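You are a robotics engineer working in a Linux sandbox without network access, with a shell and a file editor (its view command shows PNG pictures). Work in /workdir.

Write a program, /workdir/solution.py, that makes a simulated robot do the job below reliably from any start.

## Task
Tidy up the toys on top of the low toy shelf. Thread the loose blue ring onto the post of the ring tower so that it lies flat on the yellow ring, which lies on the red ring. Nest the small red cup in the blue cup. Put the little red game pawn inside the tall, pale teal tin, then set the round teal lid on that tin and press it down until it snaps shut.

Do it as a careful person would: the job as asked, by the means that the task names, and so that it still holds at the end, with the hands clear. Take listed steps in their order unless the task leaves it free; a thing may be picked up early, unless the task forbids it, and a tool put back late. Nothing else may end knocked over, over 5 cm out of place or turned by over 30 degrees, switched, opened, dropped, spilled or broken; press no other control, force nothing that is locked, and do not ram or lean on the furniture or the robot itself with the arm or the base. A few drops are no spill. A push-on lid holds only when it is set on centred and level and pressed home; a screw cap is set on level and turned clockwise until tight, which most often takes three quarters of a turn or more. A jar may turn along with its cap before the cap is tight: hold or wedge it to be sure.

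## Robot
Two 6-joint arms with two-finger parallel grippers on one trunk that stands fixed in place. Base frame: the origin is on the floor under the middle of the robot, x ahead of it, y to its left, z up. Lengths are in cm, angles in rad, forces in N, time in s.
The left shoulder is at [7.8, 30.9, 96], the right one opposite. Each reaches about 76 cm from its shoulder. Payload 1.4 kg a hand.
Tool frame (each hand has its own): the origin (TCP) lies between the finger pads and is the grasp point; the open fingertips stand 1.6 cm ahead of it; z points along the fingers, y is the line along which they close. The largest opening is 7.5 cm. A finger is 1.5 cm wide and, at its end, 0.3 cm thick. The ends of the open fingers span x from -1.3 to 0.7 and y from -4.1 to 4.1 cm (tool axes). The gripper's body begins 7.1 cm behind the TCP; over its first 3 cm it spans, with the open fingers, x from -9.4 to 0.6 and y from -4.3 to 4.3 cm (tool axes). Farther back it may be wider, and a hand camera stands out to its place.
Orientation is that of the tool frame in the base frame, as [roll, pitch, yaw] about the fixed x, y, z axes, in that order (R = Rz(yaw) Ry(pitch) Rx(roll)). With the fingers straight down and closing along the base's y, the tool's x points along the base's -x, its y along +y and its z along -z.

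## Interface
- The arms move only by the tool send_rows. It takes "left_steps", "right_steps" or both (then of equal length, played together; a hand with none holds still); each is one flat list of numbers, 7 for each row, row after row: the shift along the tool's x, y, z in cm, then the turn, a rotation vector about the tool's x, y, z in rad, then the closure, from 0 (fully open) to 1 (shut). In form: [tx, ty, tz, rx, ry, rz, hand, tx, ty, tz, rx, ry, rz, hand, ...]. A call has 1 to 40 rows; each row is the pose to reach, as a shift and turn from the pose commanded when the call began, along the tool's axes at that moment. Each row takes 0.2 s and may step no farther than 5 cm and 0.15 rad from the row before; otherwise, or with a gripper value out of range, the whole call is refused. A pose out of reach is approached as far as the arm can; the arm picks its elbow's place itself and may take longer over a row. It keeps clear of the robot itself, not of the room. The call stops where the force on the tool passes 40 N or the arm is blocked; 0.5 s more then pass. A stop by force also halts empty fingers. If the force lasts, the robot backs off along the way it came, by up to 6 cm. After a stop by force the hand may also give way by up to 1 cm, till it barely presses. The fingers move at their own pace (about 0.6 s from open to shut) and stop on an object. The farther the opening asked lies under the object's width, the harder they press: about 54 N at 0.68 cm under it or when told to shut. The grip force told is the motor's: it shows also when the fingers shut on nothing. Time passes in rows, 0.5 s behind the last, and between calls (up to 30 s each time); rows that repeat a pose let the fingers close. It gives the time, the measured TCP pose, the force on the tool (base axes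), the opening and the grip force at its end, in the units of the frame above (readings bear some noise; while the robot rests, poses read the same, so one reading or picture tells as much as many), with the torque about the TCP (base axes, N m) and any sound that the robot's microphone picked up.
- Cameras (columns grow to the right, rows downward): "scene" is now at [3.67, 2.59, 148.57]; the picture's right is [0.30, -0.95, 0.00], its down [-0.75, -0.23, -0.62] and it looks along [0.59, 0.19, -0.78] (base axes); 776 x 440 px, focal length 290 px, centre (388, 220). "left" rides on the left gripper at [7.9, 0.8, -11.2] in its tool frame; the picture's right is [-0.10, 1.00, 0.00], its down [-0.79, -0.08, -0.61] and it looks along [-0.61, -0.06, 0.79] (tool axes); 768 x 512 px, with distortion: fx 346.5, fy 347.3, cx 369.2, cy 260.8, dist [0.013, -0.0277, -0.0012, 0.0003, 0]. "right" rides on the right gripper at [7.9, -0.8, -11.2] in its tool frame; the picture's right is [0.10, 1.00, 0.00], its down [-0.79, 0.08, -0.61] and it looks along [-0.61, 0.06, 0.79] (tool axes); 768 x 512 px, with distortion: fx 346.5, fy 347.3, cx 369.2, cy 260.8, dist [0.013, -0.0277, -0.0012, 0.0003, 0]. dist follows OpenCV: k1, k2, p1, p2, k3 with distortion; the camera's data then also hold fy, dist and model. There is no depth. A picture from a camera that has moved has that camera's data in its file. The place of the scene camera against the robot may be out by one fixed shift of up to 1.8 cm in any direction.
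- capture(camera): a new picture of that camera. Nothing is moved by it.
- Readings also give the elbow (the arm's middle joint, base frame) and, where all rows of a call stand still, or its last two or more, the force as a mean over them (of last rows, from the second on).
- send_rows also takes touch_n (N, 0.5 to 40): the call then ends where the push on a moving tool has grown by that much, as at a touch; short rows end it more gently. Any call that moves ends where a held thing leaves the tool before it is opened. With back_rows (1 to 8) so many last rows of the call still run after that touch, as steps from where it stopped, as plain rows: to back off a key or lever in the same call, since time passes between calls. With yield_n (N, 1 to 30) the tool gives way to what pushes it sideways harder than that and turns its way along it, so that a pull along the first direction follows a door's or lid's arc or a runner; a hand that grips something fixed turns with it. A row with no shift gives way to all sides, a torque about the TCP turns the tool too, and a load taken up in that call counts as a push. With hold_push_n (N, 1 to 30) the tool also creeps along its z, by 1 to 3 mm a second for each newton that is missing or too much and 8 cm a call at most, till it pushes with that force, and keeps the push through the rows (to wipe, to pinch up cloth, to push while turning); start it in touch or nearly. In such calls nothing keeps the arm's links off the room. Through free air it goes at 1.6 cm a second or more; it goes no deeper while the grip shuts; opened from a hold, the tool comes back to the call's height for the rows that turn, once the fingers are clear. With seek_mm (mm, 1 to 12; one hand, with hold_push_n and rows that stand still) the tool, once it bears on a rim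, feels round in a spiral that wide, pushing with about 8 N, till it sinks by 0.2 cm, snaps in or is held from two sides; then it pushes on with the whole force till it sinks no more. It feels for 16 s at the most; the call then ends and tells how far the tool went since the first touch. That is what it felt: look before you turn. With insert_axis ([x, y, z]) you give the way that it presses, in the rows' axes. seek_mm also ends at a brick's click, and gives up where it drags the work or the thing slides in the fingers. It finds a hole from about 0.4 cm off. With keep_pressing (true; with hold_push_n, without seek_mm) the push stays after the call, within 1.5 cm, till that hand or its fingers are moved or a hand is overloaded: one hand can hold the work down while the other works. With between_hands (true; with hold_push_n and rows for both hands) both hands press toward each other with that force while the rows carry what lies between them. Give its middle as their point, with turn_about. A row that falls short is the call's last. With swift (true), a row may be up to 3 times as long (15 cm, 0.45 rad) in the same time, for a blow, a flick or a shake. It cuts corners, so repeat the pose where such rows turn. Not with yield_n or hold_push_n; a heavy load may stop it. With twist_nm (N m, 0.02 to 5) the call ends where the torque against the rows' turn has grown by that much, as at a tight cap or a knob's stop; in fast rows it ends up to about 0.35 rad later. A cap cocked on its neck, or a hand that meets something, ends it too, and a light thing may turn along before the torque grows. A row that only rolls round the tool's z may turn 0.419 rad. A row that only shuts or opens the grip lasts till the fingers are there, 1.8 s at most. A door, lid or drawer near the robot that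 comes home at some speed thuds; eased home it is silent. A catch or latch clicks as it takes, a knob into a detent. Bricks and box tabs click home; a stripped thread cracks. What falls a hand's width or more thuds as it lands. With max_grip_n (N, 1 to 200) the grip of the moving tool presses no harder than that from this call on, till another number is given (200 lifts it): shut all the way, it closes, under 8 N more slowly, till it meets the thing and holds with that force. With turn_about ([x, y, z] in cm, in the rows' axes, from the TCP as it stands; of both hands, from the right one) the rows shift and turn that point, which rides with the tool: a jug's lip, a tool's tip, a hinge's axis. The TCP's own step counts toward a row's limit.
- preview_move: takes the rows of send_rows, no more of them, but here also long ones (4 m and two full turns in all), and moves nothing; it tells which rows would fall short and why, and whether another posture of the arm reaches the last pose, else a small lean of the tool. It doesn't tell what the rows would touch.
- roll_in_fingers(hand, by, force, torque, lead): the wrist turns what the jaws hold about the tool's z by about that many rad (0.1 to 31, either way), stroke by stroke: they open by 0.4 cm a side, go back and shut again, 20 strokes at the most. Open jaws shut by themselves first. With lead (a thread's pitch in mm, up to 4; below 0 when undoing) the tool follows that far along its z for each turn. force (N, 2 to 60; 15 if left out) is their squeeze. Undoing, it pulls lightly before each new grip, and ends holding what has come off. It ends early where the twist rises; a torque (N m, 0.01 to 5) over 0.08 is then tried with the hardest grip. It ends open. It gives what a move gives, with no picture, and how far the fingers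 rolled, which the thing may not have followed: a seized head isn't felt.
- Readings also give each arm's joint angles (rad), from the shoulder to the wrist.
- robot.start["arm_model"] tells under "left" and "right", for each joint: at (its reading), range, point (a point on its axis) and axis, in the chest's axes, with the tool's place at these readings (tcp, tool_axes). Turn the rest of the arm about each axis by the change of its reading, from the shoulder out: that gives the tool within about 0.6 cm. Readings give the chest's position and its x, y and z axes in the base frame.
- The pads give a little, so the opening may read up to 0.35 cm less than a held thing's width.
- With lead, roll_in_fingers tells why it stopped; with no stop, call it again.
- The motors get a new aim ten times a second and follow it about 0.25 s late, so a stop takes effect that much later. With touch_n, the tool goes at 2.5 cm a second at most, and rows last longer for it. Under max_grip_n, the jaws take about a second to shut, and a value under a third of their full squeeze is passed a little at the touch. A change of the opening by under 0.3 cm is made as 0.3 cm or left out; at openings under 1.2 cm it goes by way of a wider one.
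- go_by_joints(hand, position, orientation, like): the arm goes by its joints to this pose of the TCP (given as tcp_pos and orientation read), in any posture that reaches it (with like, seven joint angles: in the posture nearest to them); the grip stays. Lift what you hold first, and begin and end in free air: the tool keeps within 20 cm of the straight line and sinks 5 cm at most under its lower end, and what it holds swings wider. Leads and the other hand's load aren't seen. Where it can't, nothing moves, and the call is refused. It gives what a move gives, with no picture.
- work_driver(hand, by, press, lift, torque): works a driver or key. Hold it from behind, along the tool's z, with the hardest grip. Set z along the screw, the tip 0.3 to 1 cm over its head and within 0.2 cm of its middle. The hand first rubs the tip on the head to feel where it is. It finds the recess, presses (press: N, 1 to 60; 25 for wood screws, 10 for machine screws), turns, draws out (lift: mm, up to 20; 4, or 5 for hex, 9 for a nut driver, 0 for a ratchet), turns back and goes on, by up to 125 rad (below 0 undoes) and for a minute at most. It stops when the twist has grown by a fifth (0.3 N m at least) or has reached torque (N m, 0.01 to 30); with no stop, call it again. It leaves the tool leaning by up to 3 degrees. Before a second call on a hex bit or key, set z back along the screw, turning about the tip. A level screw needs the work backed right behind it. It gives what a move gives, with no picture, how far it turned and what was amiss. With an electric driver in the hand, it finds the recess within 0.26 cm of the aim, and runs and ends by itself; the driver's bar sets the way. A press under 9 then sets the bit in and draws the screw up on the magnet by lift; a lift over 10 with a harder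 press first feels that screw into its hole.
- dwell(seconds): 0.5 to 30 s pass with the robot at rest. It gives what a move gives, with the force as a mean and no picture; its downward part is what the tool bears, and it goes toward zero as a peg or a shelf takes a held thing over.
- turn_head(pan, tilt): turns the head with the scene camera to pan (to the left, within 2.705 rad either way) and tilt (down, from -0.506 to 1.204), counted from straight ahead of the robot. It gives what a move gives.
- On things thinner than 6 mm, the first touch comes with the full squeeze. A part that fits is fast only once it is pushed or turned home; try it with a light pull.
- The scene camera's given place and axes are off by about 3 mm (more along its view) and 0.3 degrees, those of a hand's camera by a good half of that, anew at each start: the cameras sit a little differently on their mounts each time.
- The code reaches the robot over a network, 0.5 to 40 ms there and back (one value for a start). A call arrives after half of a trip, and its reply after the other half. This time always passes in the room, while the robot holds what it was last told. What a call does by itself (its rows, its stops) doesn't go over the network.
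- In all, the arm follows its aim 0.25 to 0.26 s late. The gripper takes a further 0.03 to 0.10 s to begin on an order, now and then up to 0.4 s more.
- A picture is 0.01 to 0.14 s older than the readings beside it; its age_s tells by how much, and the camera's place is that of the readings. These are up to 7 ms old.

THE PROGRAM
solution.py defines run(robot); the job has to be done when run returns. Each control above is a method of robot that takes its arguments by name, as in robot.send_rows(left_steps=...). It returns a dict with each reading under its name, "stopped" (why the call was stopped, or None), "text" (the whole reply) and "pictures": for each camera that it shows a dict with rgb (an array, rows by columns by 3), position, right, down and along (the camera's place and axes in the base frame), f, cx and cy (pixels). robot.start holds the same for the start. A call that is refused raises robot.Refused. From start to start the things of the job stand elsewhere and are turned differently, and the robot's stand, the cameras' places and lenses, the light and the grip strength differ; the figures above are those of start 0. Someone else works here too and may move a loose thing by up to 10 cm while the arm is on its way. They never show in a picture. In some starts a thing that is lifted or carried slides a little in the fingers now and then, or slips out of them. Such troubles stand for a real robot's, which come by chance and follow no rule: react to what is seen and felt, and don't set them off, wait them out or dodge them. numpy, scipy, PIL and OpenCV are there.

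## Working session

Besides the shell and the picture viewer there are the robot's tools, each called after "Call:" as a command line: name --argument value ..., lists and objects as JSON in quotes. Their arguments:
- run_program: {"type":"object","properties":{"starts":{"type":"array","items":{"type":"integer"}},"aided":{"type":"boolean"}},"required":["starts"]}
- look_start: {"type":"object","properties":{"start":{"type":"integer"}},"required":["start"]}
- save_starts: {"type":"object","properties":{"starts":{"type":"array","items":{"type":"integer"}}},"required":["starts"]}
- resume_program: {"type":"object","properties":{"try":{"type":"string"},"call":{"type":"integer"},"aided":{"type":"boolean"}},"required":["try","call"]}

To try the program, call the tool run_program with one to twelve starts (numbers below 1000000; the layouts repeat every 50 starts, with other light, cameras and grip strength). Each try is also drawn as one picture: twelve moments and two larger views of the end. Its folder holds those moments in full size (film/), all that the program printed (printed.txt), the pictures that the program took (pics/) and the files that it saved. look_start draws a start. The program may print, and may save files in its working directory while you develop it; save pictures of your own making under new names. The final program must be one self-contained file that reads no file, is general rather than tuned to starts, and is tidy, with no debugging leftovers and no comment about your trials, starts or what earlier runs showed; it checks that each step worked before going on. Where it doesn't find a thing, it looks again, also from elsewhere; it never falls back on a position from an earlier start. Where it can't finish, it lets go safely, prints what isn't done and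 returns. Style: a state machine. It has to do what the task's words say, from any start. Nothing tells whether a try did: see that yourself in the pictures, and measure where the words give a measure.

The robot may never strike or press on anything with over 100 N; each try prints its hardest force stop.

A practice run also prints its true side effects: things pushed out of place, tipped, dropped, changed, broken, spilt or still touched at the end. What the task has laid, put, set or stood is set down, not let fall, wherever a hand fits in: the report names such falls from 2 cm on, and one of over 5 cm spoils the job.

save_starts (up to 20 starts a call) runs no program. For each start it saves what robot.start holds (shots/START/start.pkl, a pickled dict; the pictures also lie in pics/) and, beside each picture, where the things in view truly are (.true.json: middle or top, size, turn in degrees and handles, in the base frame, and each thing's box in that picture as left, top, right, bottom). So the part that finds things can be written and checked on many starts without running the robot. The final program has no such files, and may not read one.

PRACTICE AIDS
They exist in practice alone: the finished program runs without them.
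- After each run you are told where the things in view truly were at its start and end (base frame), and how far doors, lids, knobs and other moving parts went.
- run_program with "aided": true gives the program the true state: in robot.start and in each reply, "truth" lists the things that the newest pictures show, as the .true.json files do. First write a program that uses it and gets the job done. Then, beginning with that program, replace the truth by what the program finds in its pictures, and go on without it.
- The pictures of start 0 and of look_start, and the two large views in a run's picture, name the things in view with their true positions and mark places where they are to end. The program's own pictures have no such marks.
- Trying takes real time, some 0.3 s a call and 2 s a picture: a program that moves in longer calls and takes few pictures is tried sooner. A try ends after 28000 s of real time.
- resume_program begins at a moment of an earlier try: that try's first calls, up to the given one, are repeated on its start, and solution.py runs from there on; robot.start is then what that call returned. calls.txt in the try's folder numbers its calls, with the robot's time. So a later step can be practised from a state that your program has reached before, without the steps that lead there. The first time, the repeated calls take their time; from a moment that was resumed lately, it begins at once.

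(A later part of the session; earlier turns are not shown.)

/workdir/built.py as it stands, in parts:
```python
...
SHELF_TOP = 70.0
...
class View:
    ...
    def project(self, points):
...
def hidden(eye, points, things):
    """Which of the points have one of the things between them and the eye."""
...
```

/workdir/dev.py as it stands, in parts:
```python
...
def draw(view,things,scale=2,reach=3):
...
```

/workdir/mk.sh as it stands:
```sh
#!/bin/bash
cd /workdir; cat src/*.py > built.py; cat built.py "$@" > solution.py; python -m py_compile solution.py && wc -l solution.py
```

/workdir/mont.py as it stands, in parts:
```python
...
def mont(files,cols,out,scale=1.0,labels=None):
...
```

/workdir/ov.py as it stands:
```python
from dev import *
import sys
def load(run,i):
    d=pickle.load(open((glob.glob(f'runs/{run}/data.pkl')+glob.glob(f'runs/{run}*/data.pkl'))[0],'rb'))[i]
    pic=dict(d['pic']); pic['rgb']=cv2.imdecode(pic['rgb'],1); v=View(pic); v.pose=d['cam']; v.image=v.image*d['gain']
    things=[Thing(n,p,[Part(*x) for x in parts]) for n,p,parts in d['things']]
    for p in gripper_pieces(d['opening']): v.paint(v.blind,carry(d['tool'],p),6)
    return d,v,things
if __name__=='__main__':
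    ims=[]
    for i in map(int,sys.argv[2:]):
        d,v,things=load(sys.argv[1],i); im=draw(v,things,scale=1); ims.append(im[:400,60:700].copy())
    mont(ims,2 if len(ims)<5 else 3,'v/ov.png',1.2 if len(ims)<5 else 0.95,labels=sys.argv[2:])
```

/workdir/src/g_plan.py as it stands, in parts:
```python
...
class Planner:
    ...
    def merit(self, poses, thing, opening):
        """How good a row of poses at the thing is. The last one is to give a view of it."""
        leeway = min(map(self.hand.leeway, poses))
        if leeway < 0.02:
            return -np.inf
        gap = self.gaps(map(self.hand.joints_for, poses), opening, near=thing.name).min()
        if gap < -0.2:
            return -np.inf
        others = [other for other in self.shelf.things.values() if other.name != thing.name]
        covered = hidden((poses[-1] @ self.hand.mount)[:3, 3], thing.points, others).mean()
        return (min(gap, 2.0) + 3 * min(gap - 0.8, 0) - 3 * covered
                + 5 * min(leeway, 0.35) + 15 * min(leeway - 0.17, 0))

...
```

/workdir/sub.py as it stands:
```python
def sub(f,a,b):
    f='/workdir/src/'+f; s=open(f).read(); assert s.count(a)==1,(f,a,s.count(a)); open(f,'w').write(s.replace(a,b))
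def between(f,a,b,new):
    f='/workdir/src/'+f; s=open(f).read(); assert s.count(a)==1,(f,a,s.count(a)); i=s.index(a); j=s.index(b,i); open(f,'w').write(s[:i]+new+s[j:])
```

View /workdir/v/ov.png

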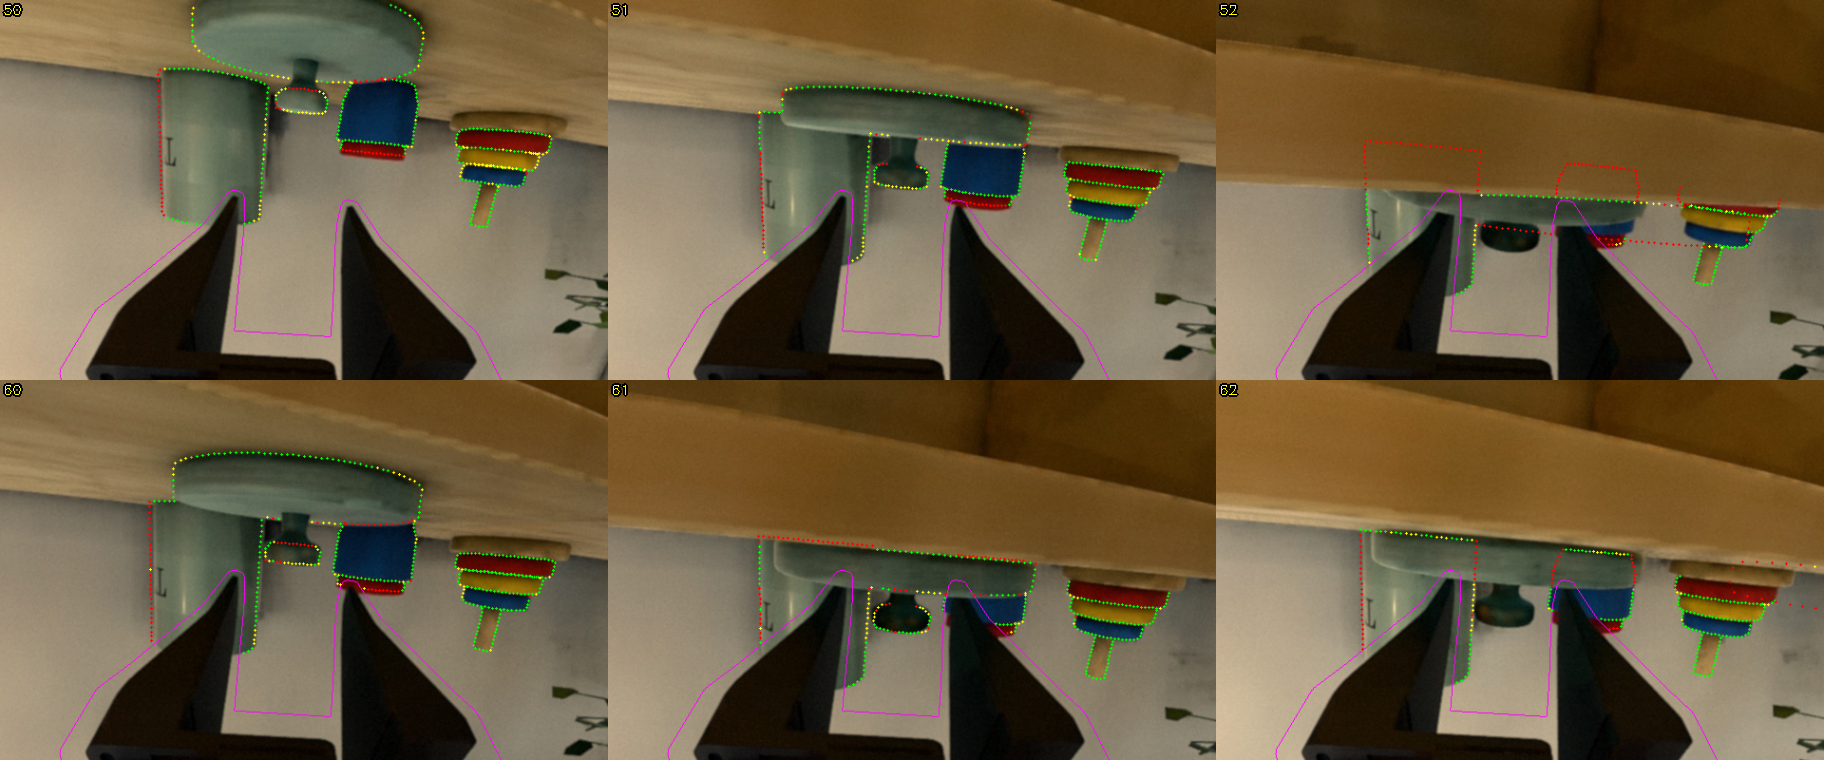

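```bash
cd /workdir && grep -h "plan lid" runs/028_*/log.txt | cut -c8-60 | tr '\n' ';'; echo; grep -h "  plan " runs/0{29,32,33}_*/log.txt | awk '{k=$3; for(i=1;i<=NF;i++) if($i=="tilt") print k,$(i+1)}' | sort | uniq -c | tr '\n' ';'; echo; grep -B8 -A12 "CARRY -> the lid" runs/033_start79/log.txt | cut -c1-200; grep -B6 -A3 "REACH -> the pawn" runs/032_start69/log.txt | cut -c1-200
```

```text
  plan lid right tilt 34 head 3 merit 0.0;  plan lid right tilt 62 head 11 merit 6.8;  plan lid right tilt 26 head 2 merit 0.0;  plan lid right tilt 54 head 26 merit 7.0;  plan lid right tilt 30 head 12 merit 0.0;  plan lid right tilt 66 head 16 merit 6.7;  plan lid right tilt 34 head 7 merit 0.0;  plan lid right tilt 66 head 16 merit 6.6;  plan lid right tilt 22 head 8 merit 0.0;  plan lid right tilt 38 head 20 merit 7.4;  plan lid right tilt 26 head 13 merit 0.0;  plan lid right tilt 58 head 24 merit 7.0;
      5 lid 34;      2 lid 38;      6 lid 42;      8 lid 46;      9 lid 50;      6 lid 54;      3 lid 66;      2 lid 70;     20 pawn 22;      8 pawn 26;      4 pawn 30;      8 pawn 34;      1 pawn 42;      2 red 22;      1 red 26;      2 red 30;      2 red 34;      6 red 38;      2 red 42;      1 red 46;      8 red 50;      7 red 54;      7 red 58;     37 ring 34;      7 ring 38;      2 ring 42;
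 119.0   look 23 left d [-0.2   0.22  0.21] [-0.   0.  -0.1] tin:93/107 pawn:37/42 lid:60/63
 119.0        rel [15.24 11.36 16.05] lean [ 1.2 -0.6] T1  grip [3.05 0.02 2.68] true [15.4 11.  15.7  1. ]
 122.6     swing left [45.74 -4.13 90.  ] miss [-0.18 -0.01 -0.2 ] w 4.8
 122.6   look 24 left d [-0.09  0.14 -0.19] [0.4 0.  0.3] tin:97/132 pawn:34/38 lid:57/62
 122.6        rel [-0.4   0.58 15.79] lean [ 0.5 -0.7] T1  grip [3.04 0.04 2.68] true [-0.1  0.4 15.4  1. ]
 124.7     swing left [45.64 -4.06 81.77] miss [-0.09  0.07 -0.32] w 4.8
 124.7   look 25 left d [ 0.29 -0.01 -0.14] [-0.1 -0.  -0.2] tin:56/86 pawn:35/39 lid:0/25 blue cup:44/46
 124.7        rel [-0.31  0.58  7.6 ] lean [ 0.4 -0.4] T1  grip [3.05 0.05 2.67] true [-0.1  0.3  7.5  1. ]
 124.7 CARRY -> the lid does not show where it should be
 124.7   stance merit 3.8 head -41 height 1.9
 127.7     slide miss [-0.03  0.03  0.03] [0.1 0.1 0. ] F [-1.5, 1.1, 1.0] w 4.8
 129.8     swing left [45.72 -3.9  89.71] miss [-0.17  0.12 -0.26] w 4.8
 133.0     swing left [40.9   0.19 89.77] miss [-0.16  0.13 -0.21] w 4.8
 133.0   look 26 left d [ 0.08 -0.08 -0.08] [-0.  -0.   0.2] tin:26/40 pawn:0/1 tower:34/36 lid:34/35 blue cup:33/38
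 133.0        rel [-6.94  6.23 16.06] lean [ 24.8 -21.5] T35  grip [3.06 0.05 2.65] true [-6.1  5.3 13.9 35. ]
 133.0 RECOVER -> State.CARRY
 136.4     swing left [45.96 -4.45 89.8 ] miss [-0.14  0.09 -0.16] w 4.8
 136.4   look 27 left d [-0.12 -0.05 -0.02] [ 0.1 -0.1 -0. ] tin:100/131 pawn:34/39 lid:58/63
 136.4        rel [-0.27  0.06 15.77] lean [-0.  -0.5] T0  grip [3.05 0.05 2.66] true [-0.2 -0.1 15.7  1. ]
 138.5     swing left [45.86 -4.43 81.67] miss [-0.13  0.16 -0.34] w 4.8
 138.5   look 28 left d [-0.   -0.05 -0.07] [ 0.1  0.  -0. ] tin:64/89 pawn:34/39 lid:0/25 blue cup:41/44
 138.6        rel [-23.7  -10.24   0.04] lean [-0. -0.] T0  grip [ 5.03  0.15 17.47] true [-23.6 -10.3   0.    0. ]
 140.2     swing right [ 43.85 -14.54  81.07] miss [-0.1  -0.01 -0.07] w 3.81
 140.2   look 26 right d [0.05 0.05 0.17] [0.1 0.  0.1] tin:33/39 tower:79/92 pawn:50/52 lid:52/58 blue cup:66/74
 140.2        rel [-23.72 -10.09   0.04] lean [-0. -0.] T0  grip [ 3.5   0.01 10.94] true [-23.6 -10.3   0.    0. ]
 142.4     slide miss [-0.11 -0.11 -0.11] [-0.   0.3 -0.1] F [-1.5, -0.2, 1.4] w 3.81
 142.4   look 27 right d [ 0.02 -0.    0.  ] [-0. -0.  0.] tin:29/31 tower:55/67 pawn:0/63 lid:43/47 blue cup:61/64
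 142.4 REACH -> the pawn does not show where it should be
 146.9     slide miss [-0.09 -0.05 -0.09] [-0.1  0.3 -0.1] F [1.0, -0.2, -2.6] w 3.81
 146.9 RECOVER -> State.SURVEY
 148.5     swing right [ 42.03 -15.26  87.59] miss [-0.12 -0.1  -0.1 ] w 3.81
```

```bash
cd /workdir && python ov.py 033_start79 24 25 28 29
```

```text
(no output)
```

View /workdir/v/ov.png

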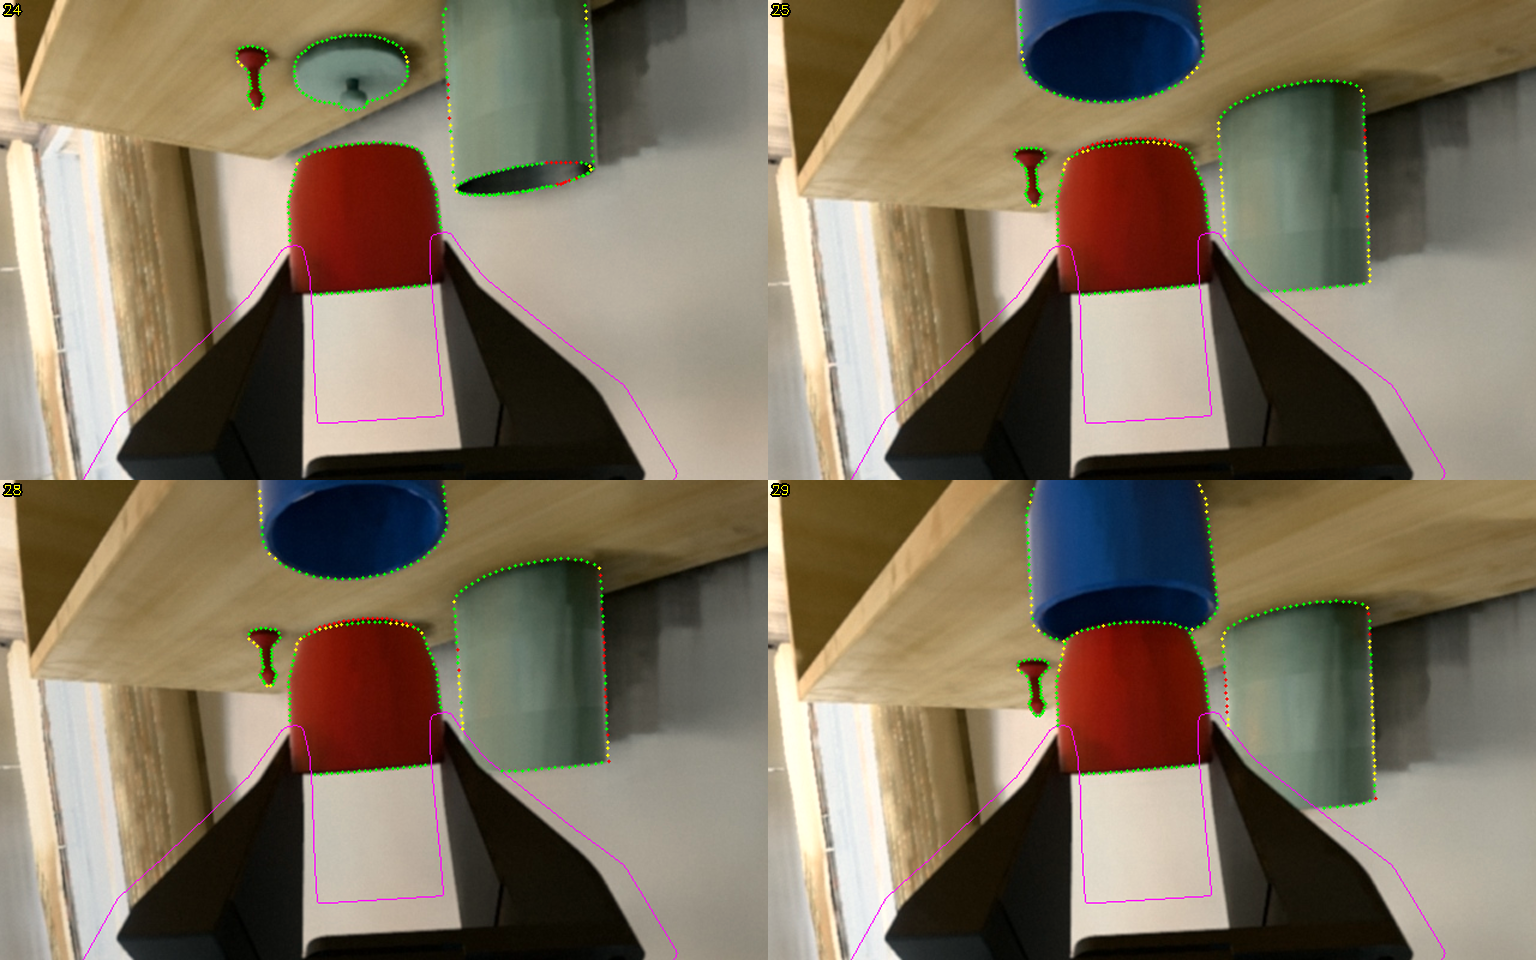

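```bash
cd /workdir && python - <<'EOF'
from sub import *
sub('g_plan.py','''        if leeway < 0.02:
            return -np.inf
        gap =''','''        eyes = [(pose @ self.hand.mount)[:3, 3] for pose in poses]
        if leeway < 0.02 or min(eye[2] for eye in eyes) < SHELF_TOP + 2:
            return -np.inf
        gap =''')
sub('g_plan.py','hidden((poses[-1] @ self.hand.mount)[:3, 3], thing.points, others)','hidden(eyes[-1], thing.points, others)')
EOF
cat lowtilt.py; cat drop.py
```

```text
# ---- development: lid only; first takes it with a poor tilt
_LT={'n':1}
_plan_job=plan_job
def plan_job(shelf,hands,job):
    p=_plan_job(shelf,hands,job)
    if job is LID and _LT['n']:
        _LT['n']-=1
        for t in TILTS:
            k=Planner(shelf,p.hand).pick_stance(job,t)
            if k.pose is not None and k.merit>0: return Plan(0,p.hand,t,k.heading)
    return p
_choose=Tidier.choose
def _choose2(s):
    if s.job is None:
        for j in (RING,CUP): s.setbacks[j]=MOST_SETBACKS
    return _choose(s)
Tidier.choose=_choose2

# ---- development: lets things fall on the way
import random
_DROPS={'ring':1,'red cup':1,'lid':1}; _ARM={}
_carry=Tidier.carry
def _carry2(s):
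    if _DROPS.get(s.job.thing,0)>0:
        _DROPS[s.job.thing]-=1; _ARM.update(n=random.choice((0,1,1)),f=random.uniform(0.3,0.8),w=s.job.width,thing=s.job.thing)
    try: return _carry(s)
    finally: _ARM.clear()
Tidier.carry=_carry2
_call0=_Robot.__getattr__
def _getattr(s,n):
    f=_call0(s,n)
    def call(**k):
        if n=='send_rows' and _ARM:
            if _ARM['n']==0:
                key=[x for x in k if x.endswith('_steps')][0]; r=np.array(k[key]).reshape(-1,7)
                r[int(len(r)*_ARM['f']):,6]=max(1-(_ARM['w']+0.9)/7.5,0); k[key]=r.ravel().tolist(); th=_ARM['thing']; _ARM.clear()
                rep=f(**k); s._r.dwell(seconds=3); _TRUTH.pop(th,None); _call0(s,'capture')(camera='scene'); _log('   ! DROPPED',th,_TRUTH.get(th)); return rep
            _ARM['n']-=1
        return f(**k)
    return call
_Robot.__getattr__=_getattr
```

```bash
cd /workdir && ./mk.sh hooks.py
```

```text
1811 solution.py
```

Call:
run_program --starts '[73,86,87,88,89,100,110,114,119,123,129,135]' --aided true

```text
start 73: the program ran to its end; ended at 355 s after 193 calls; force stops 0; side effects: none; picture: runs/034_start73/film.png
truly, at the start (base frame, cm): tower ring middle [48.9, 15.4, 70.9], turned 32.0 degrees; tower ring middle [63.5, 22.0, 74.3], turned -180.0 degrees; stacking cup middle [68.5, 4.8, 72.0], turned 166.0 degrees; stacking cup top [58.3, 3.2, 70.5], turned 55.0 degrees; game pawn middle [44.6, -12.5, 72.1], turned 46.0 degrees; tea caddy middle [69.5, -8.0, 76.4], turned -180.0 degrees; leafy plant middle [55.3, 54.8, 85.2], turned 180.0 degrees
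truly, at the end (base frame, cm): tower ring middle [63.4, 22.0, 76.1], turned 43.0 degrees; tower ring middle [63.5, 22.0, 74.3], turned -180.0 degrees; stacking cup middle [58.4, 3.6, 74.9], turned 150.0 degrees; stacking cup top [58.4, 3.3, 70.5], turned 56.0 degrees; game pawn middle [71.6, -7.2, 72.5], turned 42.0 degrees; tea caddy middle [69.8, -7.9, 76.4], turned -180.0 degrees
LOWER: the left arm was stopped: stopped in row 7 (left hand): the held thing left the tool; the commanded pose is now the measured one
PLAN: no hand can get at the red cup
PLAN: no hand can get at the red cup
PLAN: no hand can get at the red cup
PLAN: no hand can get at the red cup
PLAN: no hand can get at the red cup
PLAN: no hand can get at the red cup
PLAN: no hand can get at the red cup
PLAN: no hand can get at the red cup
Done: thread the blue ring onto the post
NOT done: nest the red cup in the blue cup
Done: put the pawn in the tin
Done: press the lid onto the tin

start 86: the program ran to its end; ended at 246 s after 150 calls; force stops 0; side effects: none; picture: runs/034_start86/film.png
truly, at the start (base frame, cm): tower ring middle [38.7, -3.6, 70.9], turned 89.0 degrees; tower ring middle [53.0, 17.0, 74.3], turned 180.0 degrees; stacking cup middle [56.4, 0.8, 72.0], turned 155.0 degrees; stacking cup top [37.5, -13.3, 70.5], turned -74.0 degrees; game pawn middle [37.6, -27.4, 72.1], turned -167.0 degrees; tea caddy middle [56.9, -13.2, 76.4], turned -153.0 degrees; stacking cup middle [37.5, -13.3, 72.1], turned -74.0 degrees; tea caddy lid middle [56.0, -27.0, 71.7], turned 180.0 degrees; tower ring middle [53.0, 17.0, 72.5], turned 180.0 degrees; ring tower middle [53.0, 17.0, 76.0], turned 180.0 degrees
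truly, at the end (base frame, cm): tower ring middle [52.9, 17.1, 76.1], turned 178.0 degrees; tower ring middle [53.0, 17.0, 74.3], turned 180.0 degrees; stacking cup middle [37.2, -13.2, 72.9], turned 95.0 degrees; stacking cup top [37.2, -13.2, 70.5], turned -73.0 degrees; game pawn middle [59.6, -12.5, 72.5], turned -154.0 degrees; tea caddy middle [57.1, -13.1, 76.4], turned -154.0 degrees; leafy plant middle [45.3, 49.8, 85.2], turned 180.0 degrees
Done: thread the blue ring onto the post
Done: nest the red cup in the blue cup
Done: put the pawn in the tin
Done: press the lid onto the tin

start 87: the program ran to its end; ended at 221 s after 142 calls; force stops 0; side effects: none; picture: runs/034_start87/film.png
truly, at the start (base frame, cm): tower ring middle [42.6, 18.5, 70.9], turned -47.0 degrees; tower ring middle [55.9, 27.0, 74.3], turned -180.0 degrees; stacking cup middle [63.3, 9.4, 72.0], turned 103.0 degrees; stacking cup top [50.6, 9.1, 70.5], turned -78.0 degrees; game pawn middle [42.8, -20.0, 72.1], turned -107.0 degrees; tea caddy middle [64.0, -3.1, 76.4], turned -81.0 degrees; leafy plant middle [50.3, 59.8, 85.2], turned 180.0 degrees; stacking cup middle [50.6, 9.1, 72.1], turned -78.0 degrees
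truly, at the end (base frame, cm): tower ring middle [55.8, 27.1, 76.1], turned -33.0 degrees; tower ring middle [55.9, 27.0, 74.3], turned 180.0 degrees; stacking cup middle [50.6, 9.1, 73.0], turned 111.0 degrees; stacking cup top [50.6, 9.1, 70.5], turned -78.0 degrees; game pawn middle [66.6, -1.4, 72.5], turned -98.0 degrees; tea caddy middle [64.1, -3.0, 76.4], turned -82.0 degrees
Done: thread the blue ring onto the post
Done: nest the red cup in the blue cup
Done: put the pawn in the tin
Done: press the lid onto the tin

start 88: the program ran to its end; ended at 218 s after 138 calls; force stops 0; side effects: none; picture: runs/034_start88/film.png
truly, at the start (base frame, cm): tower ring middle [41.4, 9.2, 70.9], turned -146.0 degrees; tower ring middle [53.0, 19.3, 74.3], turned 180.0 degrees; stacking cup middle [53.8, 6.0, 72.0], turned 159.0 degrees; stacking cup top [45.2, -4.8, 70.5], turned 157.0 degrees; game pawn middle [43.9, -17.0, 72.1], turned 127.0 degrees; tea caddy middle [57.6, -8.9, 76.4], turned 95.0 degrees; stacking cup middle [45.2, -4.8, 72.1], turned 157.0 degrees; leafy plant middle [50.3, 54.8, 85.2], turned 180.0 degrees; tea caddy lid middle [56.0, -24.7, 71.7], turned 180.0 degrees
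truly, at the end (base frame, cm): tower ring middle [53.0, 19.3, 76.1], turned -129.0 degrees; tower ring middle [53.0, 19.3, 74.3], turned 180.0 degrees; stacking cup middle [45.2, -4.8, 72.9], turned 145.0 degrees; stacking cup top [45.2, -4.8, 70.5], turned 157.0 degrees; game pawn middle [59.6, -8.2, 72.5], turned 132.0 degrees; tea caddy middle [57.8, -8.9, 76.4], turned 96.0 degrees; leafy plant middle [50.3, 54.8, 85.2], turned 180.0 degrees
Done: thread the blue ring onto the post
Done: nest the red cup in the blue cup
Done: put the pawn in the tin
Done: press the lid onto the tin

start 89: the program ran to its end; ended at 254 s after 158 calls; force stops 0; side effects: none; picture: runs/034_start89/film.png
truly, at the start (base frame, cm): tower ring middle [49.2, 22.4, 70.9], turned -97.0 degrees; tower ring middle [62.8, 27.0, 74.3], turned 180.0 degrees; stacking cup middle [68.8, 7.4, 72.0], turned -152.0 degrees; stacking cup top [55.3, 2.1, 70.5], turned -20.0 degrees; game pawn middle [49.2, -14.5, 72.1], turned -146.0 degrees; tea caddy middle [67.1, -4.0, 76.4], turned 70.0 degrees; leafy plant middle [55.3, 59.8, 85.2], turned 180.0 degrees; stacking cup middle [55.3, 2.1, 72.1], turned -20.0 degrees
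truly, at the end (base frame, cm): tower ring middle [62.7, 27.0, 76.1], turned -91.0 degrees; tower ring middle [62.8, 27.0, 74.3], turned 180.0 degrees; stacking cup middle [55.2, 2.1, 72.9], turned -144.0 degrees; stacking cup top [55.2, 2.1, 70.5], turned -20.0 degrees; game pawn middle [69.9, -2.9, 72.5], turned -130.0 degrees; tea caddy middle [67.6, -3.8, 76.4], turned 70.0 degrees
REACH: the pawn does not show where it should be
Done: thread the blue ring onto the post
Done: nest the red cup in the blue cup
Done: put the pawn in the tin
Done: press the lid onto the tin

start 100: the program ran to its end; ended at 234 s after 146 calls; force stops 0; side effects: none; picture: runs/034_start100/film.png
truly, at the start (base frame, cm): tower ring middle [52.3, 12.2, 70.9], turned -80.0 degrees; tower ring middle [62.8, 17.0, 74.3], turned 180.0 degrees; stacking cup middle [69.2, -1.3, 72.0], turned 103.0 degrees; stacking cup top [54.8, -8.8, 70.5], turned -52.0 degrees; game pawn middle [55.1, -30.3, 72.1], turned -174.0 degrees; tea caddy middle [68.8, -12.5, 76.4], turned 83.0 degrees; leafy plant middle [55.3, 49.8, 85.2], turned 180.0 degrees; stacking cup middle [54.8, -8.8, 72.1], turned -52.0 degrees
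truly, at the end (base frame, cm): tower ring middle [62.9, 17.0, 76.1], turned -72.0 degrees; tower ring middle [62.8, 17.0, 74.3], turned 180.0 degrees; stacking cup middle [54.8, -8.9, 72.9], turned 94.0 degrees; stacking cup top [54.9, -8.9, 70.5], turned -53.0 degrees; game pawn middle [71.6, -11.9, 72.5], turned -158.0 degrees; tea caddy middle [69.2, -12.4, 76.4], turned 84.0 degrees
Done: thread the blue ring onto the post
Done: nest the red cup in the blue cup
Done: put the pawn in the tin
Done: press the lid onto the tin

start 110: the program ran to its end; ended at 235 s after 144 calls; force stops 0; side effects: none; picture: runs/034_start110/film.png
truly, at the start (base frame, cm): tower ring middle [47.1, 3.4, 70.9], turned 168.0 degrees; tower ring middle [62.8, 22.0, 74.3], turned 180.0 degrees; stacking cup middle [69.9, 1.8, 72.0], turned 65.0 degrees; stacking cup top [59.8, 5.7, 70.5], turned 91.0 degrees; game pawn middle [49.8, -4.5, 72.1], turned -30.0 degrees; tea caddy middle [68.8, -8.0, 76.4], turned 180.0 degrees; stacking cup middle [59.8, 5.7, 72.1], turned 91.0 degrees; tower ring middle [62.8, 22.0, 72.5], turned 180.0 degrees; ring tower middle [62.8, 22.0, 76.0], turned 180.0 degrees
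truly, at the end (base frame, cm): tower ring middle [63.0, 22.1, 76.1], turned -168.0 degrees; tower ring middle [62.8, 22.0, 74.3], turned 180.0 degrees; stacking cup middle [60.0, 5.7, 73.0], turned 83.0 degrees; stacking cup top [60.0, 5.7, 70.5], turned 91.0 degrees; game pawn middle [71.6, -7.0, 72.5], turned -41.0 degrees; tea caddy middle [69.2, -7.8, 76.4], turned -179.0 degrees
Done: thread the blue ring onto the post
Done: nest the red cup in the blue cup
Done: put the pawn in the tin
Done: press the lid onto the tin

start 114: the program ran to its end; ended at 261 s after 157 calls; force stops 0; side effects: none; picture: runs/034_start114/film.png
truly, at the start (base frame, cm): tower ring middle [47.9, -4.1, 70.9], turned -62.0 degrees; tower ring middle [63.1, 17.0, 74.3], turned 180.0 degrees; stacking cup middle [70.4, -0.9, 72.0], turned 4.0 degrees; stacking cup top [53.1, -17.4, 70.5], turned -58.0 degrees; game pawn middle [54.8, -27.4, 72.1], turned -48.0 degrees; tea caddy middle [68.6, -14.3, 76.4], turned -12.0 degrees; stacking cup middle [53.1, -17.4, 72.1], turned -58.0 degrees
truly, at the end (base frame, cm): tower ring middle [63.1, 16.9, 76.1], turned -36.0 degrees; tower ring middle [63.1, 17.0, 74.3], turned 180.0 degrees; stacking cup middle [53.3, -17.7, 72.9], turned -24.0 degrees; stacking cup top [53.3, -17.7, 70.5], turned -58.0 degrees; game pawn middle [71.4, -13.5, 72.5], turned -10.0 degrees; tea caddy middle [68.9, -14.1, 76.4], turned -14.0 degrees
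REACH: the pawn does not show where it should be
Done: thread the blue ring onto the post
Done: nest the red cup in the blue cup
Done: put the pawn in the tin
Done: press the lid onto the tin

start 119: the program ran to its end; ended at 253 s after 154 calls; force stops 0; side effects: none; picture: runs/034_start119/film.png
truly, at the start (base frame, cm): tower ring middle [49.6, 18.1, 70.9], turned -81.0 degrees; tower ring middle [62.4, 27.0, 74.3], turned -180.0 degrees; stacking cup middle [66.3, 6.9, 72.0], turned 16.0 degrees; stacking cup top [51.6, 8.5, 70.5], turned 8.0 degrees; game pawn middle [44.8, -13.3, 72.1], turned 29.0 degrees; tea caddy middle [68.4, -3.0, 76.4], turned -180.0 degrees; leafy plant middle [55.3, 59.8, 85.2], turned 180.0 degrees; stacking cup middle [51.6, 8.5, 72.1], turned 8.0 degrees
truly, at the end (base frame, cm): tower ring middle [62.1, 27.1, 76.1], turned -69.0 degrees; tower ring middle [62.4, 27.0, 74.3], turned 180.0 degrees; stacking cup middle [51.6, 8.5, 72.9], turned 42.0 degrees; stacking cup top [51.6, 8.5, 70.5], turned 8.0 degrees; game pawn middle [71.9, -1.3, 72.5], turned 46.0 degrees; tea caddy middle [69.1, -2.7, 76.4], turned -178.0 degrees
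REACH: the pawn does not show where it should be
Done: thread the blue ring onto the post
Done: nest the red cup in the blue cup
Done: put the pawn in the tin
Done: press the lid onto the tin

start 123: the program ran to its end; ended at 234 s after 146 calls; force stops 0; side effects: none; picture: runs/034_start123/film.png
truly, at the start (base frame, cm): tower ring middle [48.9, 15.4, 70.9], turned 32.0 degrees; tower ring middle [63.5, 22.0, 74.3], turned 180.0 degrees; stacking cup middle [68.5, 4.8, 72.0], turned 166.0 degrees; stacking cup top [58.3, 3.2, 70.5], turned 55.0 degrees; game pawn middle [44.6, -12.5, 72.1], turned 46.0 degrees; tea caddy middle [69.5, -8.0, 76.4], turned 180.0 degrees; leafy plant middle [55.3, 54.8, 85.2], turned 180.0 degrees
truly, at the end (base frame, cm): tower ring middle [63.3, 22.1, 76.1], turned 43.0 degrees; tower ring middle [63.5, 22.0, 74.3], turned 180.0 degrees; stacking cup middle [58.4, 3.2, 72.9], turned 156.0 degrees; stacking cup top [58.4, 3.2, 70.5], turned 55.0 degrees; tea caddy middle [69.7, -7.9, 76.4], turned -180.0 degrees
Done: thread the blue ring onto the post
Done: nest the red cup in the blue cup
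Done: put the pawn in the tin
Done: press the lid onto the tin

start 129: the program ran to its end; ended at 232 s after 143 calls; force stops 0; side effects: none; picture: runs/034_start129/film.png
truly, at the start (base frame, cm): tower ring middle [47.2, 9.9, 70.9], turned -76.0 degrees; tower ring middle [60.9, 22.0, 74.3], turned 180.0 degrees; stacking cup middle [68.4, 1.9, 72.0], turned -152.0 degrees; stacking cup top [45.8, -4.5, 70.5], turned 13.0 degrees; game pawn middle [55.8, -25.4, 72.1], turned 90.0 degrees; tea caddy middle [66.9, -8.0, 76.4], turned 180.0 degrees; stacking cup middle [45.8, -4.5, 72.1], turned 13.0 degrees; leafy plant middle [55.3, 54.8, 85.2], turned 180.0 degrees
truly, at the end (base frame, cm): tower ring middle [60.8, 22.0, 76.1], turned -65.0 degrees; tower ring middle [60.9, 22.0, 74.3], turned 180.0 degrees; stacking cup middle [45.8, -4.5, 72.9], turned -156.0 degrees; stacking cup top [45.8, -4.5, 70.5], turned 13.0 degrees; game pawn middle [70.2, -7.1, 72.5], turned 103.0 degrees; tea caddy middle [67.4, -7.9, 76.4], turned 179.0 degrees
Done: thread the blue ring onto the post
Done: nest the red cup in the blue cup
Done: put the pawn in the tin
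Done: press the lid onto the tin

start 135: the program ran to its end; ended at 231 s after 140 calls; force stops 0; side effects: none; picture: runs/034_start135/film.png
truly, at the start (base frame, cm): tower ring middle [50.6, -4.3, 70.9], turned 50.0 degrees; tower ring middle [58.0, 14.6, 74.3], turned 180.0 degrees; stacking cup middle [68.6, 2.5, 72.0], turned 78.0 degrees; stacking cup top [57.6, -14.3, 70.5], turned 61.0 degrees; game pawn middle [49.7, -31.2, 72.1], turned -104.0 degrees; tea caddy middle [68.2, -8.8, 76.4], turned 88.0 degrees; stacking cup middle [57.6, -14.3, 72.1], turned 61.0 degrees; tower ring middle [58.0, 14.6, 72.5], turned 180.0 degrees; ring tower middle [58.0, 14.6, 76.0], turned 180.0 degrees
truly, at the end (base frame, cm): tower ring middle [57.8, 14.6, 76.1], turned 65.0 degrees; tower ring middle [58.0, 14.6, 74.3], turned 180.0 degrees; stacking cup middle [57.6, -14.4, 73.2], turned 46.0 degrees; stacking cup top [57.6, -14.4, 70.5], turned 62.0 degrees; game pawn middle [70.9, -8.1, 72.5], turned -142.0 degrees; tea caddy middle [68.9, -8.6, 76.4], turned 89.0 degrees
Done: thread the blue ring onto the post
Done: nest the red cup in the blue cup
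Done: put the pawn in the tin
Done: press the lid onto the tin
```

```bash
cd /workdir && awk '/plan red/{n=1} n' runs/034_start73/log.txt | cut -c1-200 | sed -n 24,75p; grep END runs/034_start73/log.txt
```

```text
 104.4 GRASP -> State.CARRY
 107.2     swing left [61.7   7.58 90.01] miss [-0.04  0.1  -0.21] w 5.04
 107.2   look 19 left d [-0.15  0.17  0.16] [-0.  -0.1 -0.1] tin:112/144 lid:72/83
 107.2        rel [ 2.66  4.76 15.96] lean [ 0.7 -0.4] T1  grip [2.88 0.02 3.14] true [ 3.1  4.3 15.7  1. ]
 109.0     swing left [58.55  3.22 90.15] miss [-0.17 -0.05 -0.19] w 5.04
 109.0   look 20 left d [-0.05  0.09  0.04] [0.1 0.  0.1] tin:70/88 lid:67/75
 109.0        rel [-0.41  0.24 15.98] lean [ 0.6 -0.3] T1  grip [2.88 0.02 3.14] true [ 0.1 -0.2 15.6  0. ]
 111.0     swing left [58.52  3.4  81.97] miss [-0.18  0.05 -0.48] w 5.03
 111.0   look 21 left d [ 0.17 -0.29 -0.29] [-0.1  0.  -0.1] tin:43/59 tower:0/1 blue cup:50/52 lid:66/73
 111.0        rel [-0.21 -0.08  7.46] lean [0.1 0.1] T0  grip [2.9  0.02 3.14] true [ 0.  -0.2  7.4  1. ]
 111.0 CARRY -> State.LOWER
 111.0   stance merit 3.8 head -27 height 1.7
 112.7     slide miss [-0.36 -0.1  -0.55] [ 0.2  0.8 -0.1] F [-4.5, 1.5, 2.7] w 5.03
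 112.7   look 22 left d [0.02 0.02 0.1 ] [-0.   0.   0.1] tin:34/49 tower:1/2 blue cup:53/60 lid:63/74
 112.7        rel [-0.31 -0.01  4.74] lean [ 0.7 -0.1] T1  grip [2.91 0.02 3.14] true [-0.1 -0.1  4.7  0. ]
 114.7    ! send_rows stopped in row 7 (left hand): the held thing left the tool; the commanded pose is now the measured one {}
 115.4     slide miss [0.11 0.04 0.13] [ 0.1  0.1 -0.1] F [-0.3, 1.0, 2.0] w 2.84
 115.4 LOWER -> the left arm was stopped: stopped in row 7 (left hand): the held thing left the tool; the commanded pose is now the measured one
 118.2     fingers (6.1,) 6.08 0.2
 119.3     slide miss [0.08 0.09 0.11] [0.1 0.3 0.1] F [-3.3, 0.4, 0.0] w 6.08
 119.3 RECOVER -> State.SURVEY
 120.9     swing left [56.82  4.29 87.64] miss [-0.04 -0.12  0.17] w 6.08
 127.5     swing left [ 22.08  39.88 104.35] miss [-0.07 -0.   -0.07] w 6.08
 128.5   head plant[59.6, 55.7] tin[70.7, -8.2] pawn[45.8, -12.7] tower[64.6, 21.8] blue cup[59.5, 2.8] lid[67.8, -22.1] red cup[59.4, 2.9]L0.9
 128.5 SURVEY -> State.CHOOSE
 128.5 CHOOSE -> State.INSPECT
 134.3     swing left [48.94  8.33 89.84] miss [-0.09  0.   -0.18] w 6.08
 134.3   look 23 left d [-0.02  0.   -0.01] [ 0.  -0.1  0. ] tin:87/107 pawn:42/44 tower:178/195 blue cup:34/59 lid:46/50 red cup:20/28
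 134.3        rel [ 5.81 -3.28  2.28] lean [-34.3  45.8] T87  grip [-5.38 -0.43 24.97] true [ 0.   0.3  1.4 30. ]
 134.3 INSPECT -> State.PLAN
 134.3 PLAN -> no hand can get at the red cup
 136.8 RECOVER -> State.SURVEY
 142.6     swing left [ 22.01  39.79 104.46] miss [-0.12 -0.09  0.04] w 6.08
 143.6   head plant[59.6, 55.7] tin[70.7, -8.2] pawn[45.8, -12.8] tower[64.6, 21.7] blue cup[59.5, 3.0] lid[67.7, -22.2] red cup[59.5, 3.0]L0.8
 143.6 SURVEY -> State.CHOOSE
 143.6 CHOOSE -> State.INSPECT
 149.5     swing left [49.19  8.38 89.92] miss [ 0.13 -0.03 -0.1 ] w 6.08
 149.5   look 24 left d [-0.03 -0.   -0.06] [ 0.  0. -0.] tin:86/107 pawn:42/44 tower:177/194 blue cup:35/60 lid:46/50 red cup:21/27
 149.5        rel [ 5.83 -3.28  2.28] lean [-35.4  44.9] T87  grip [-5.35 -0.48 24.87] true [ 0.   0.3  1.4 30. ]
 149.5 INSPECT -> State.PLAN
 149.5 PLAN -> no hand can get at the red cup
 151.8 RECOVER -> State.SURVEY
 157.6     swing left [ 21.97  39.82 104.29] miss [-0.13 -0.06 -0.06] w 6.08
 158.6   head plant[59.6, 55.7] tin[70.7, -8.2] pawn[45.8, -12.8] tower[64.6, 21.8] blue cup[59.6, 3.0] lid[67.7, -22.2] red cup[59.5, 3.0]L0.8
 158.6 SURVEY -> State.CHOOSE
 158.6 CHOOSE -> State.INSPECT
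 164.5     swing left [49.11  8.37 89.93] miss [ 0.04 -0.04 -0.1 ] w 6.08
 164.5   look 25 left d [-0.01 -0.01  0.08] [-0. -0. -0.] tin:85/107 pawn:42/44 tower:171/188 blue cup:34/60 lid:45/50 red cup:22/28
 164.5        rel [ 5.77 -3.24  2.28] lean [-35.2  45. ] T87  grip [-5.18 -0.36 24.99] true [ 0.   0.3  1.4 30. ]
 164.5 INSPECT -> State.PLAN
 164.5 PLAN -> no hand can get at the red cup
 166.9 RECOVER -> State.SURVEY
 354.2 END ring at [63.4 22.  75.2  0. ] | red cup at [58.4  3.6 71.4 30. ] | pawn 1.9 z0.4 t0 | lid unseen
```

```bash
cd /workdir && cat > zoom.py <<'EOF'
from ov import *
def crop(v,things,p,half=70,scale=4,marks=True):
    im=draw(v,things if marks else [],scale=scale); x,y=(v.project(p[None])[0]*scale).astype(int); h=half*scale
    im=cv2.copyMakeBorder(im,h,h,h,h,0); x=np.clip(x,0,im.shape[1]-2*h); y=np.clip(y,0,im.shape[0]-2*h); return im[y:y+2*h,x:x+2*h].copy()
if __name__=='__main__':
    ims=[]
    for i in map(int,sys.argv[3:]):
        d,v,th=load(sys.argv[1],i); p=[t for t in th if t.name==sys.argv[2]][0].middle
        ims+=[crop(v,th,p,marks=False),crop(v,th,p)]
    mont(ims,2 if len(ims)<3 else 4,'v/ov.png',1 if len(ims)<3 else 0.7)
EOF
python zoom.py 034_start73 "blue cup" 23
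```

```text
(no output)
```

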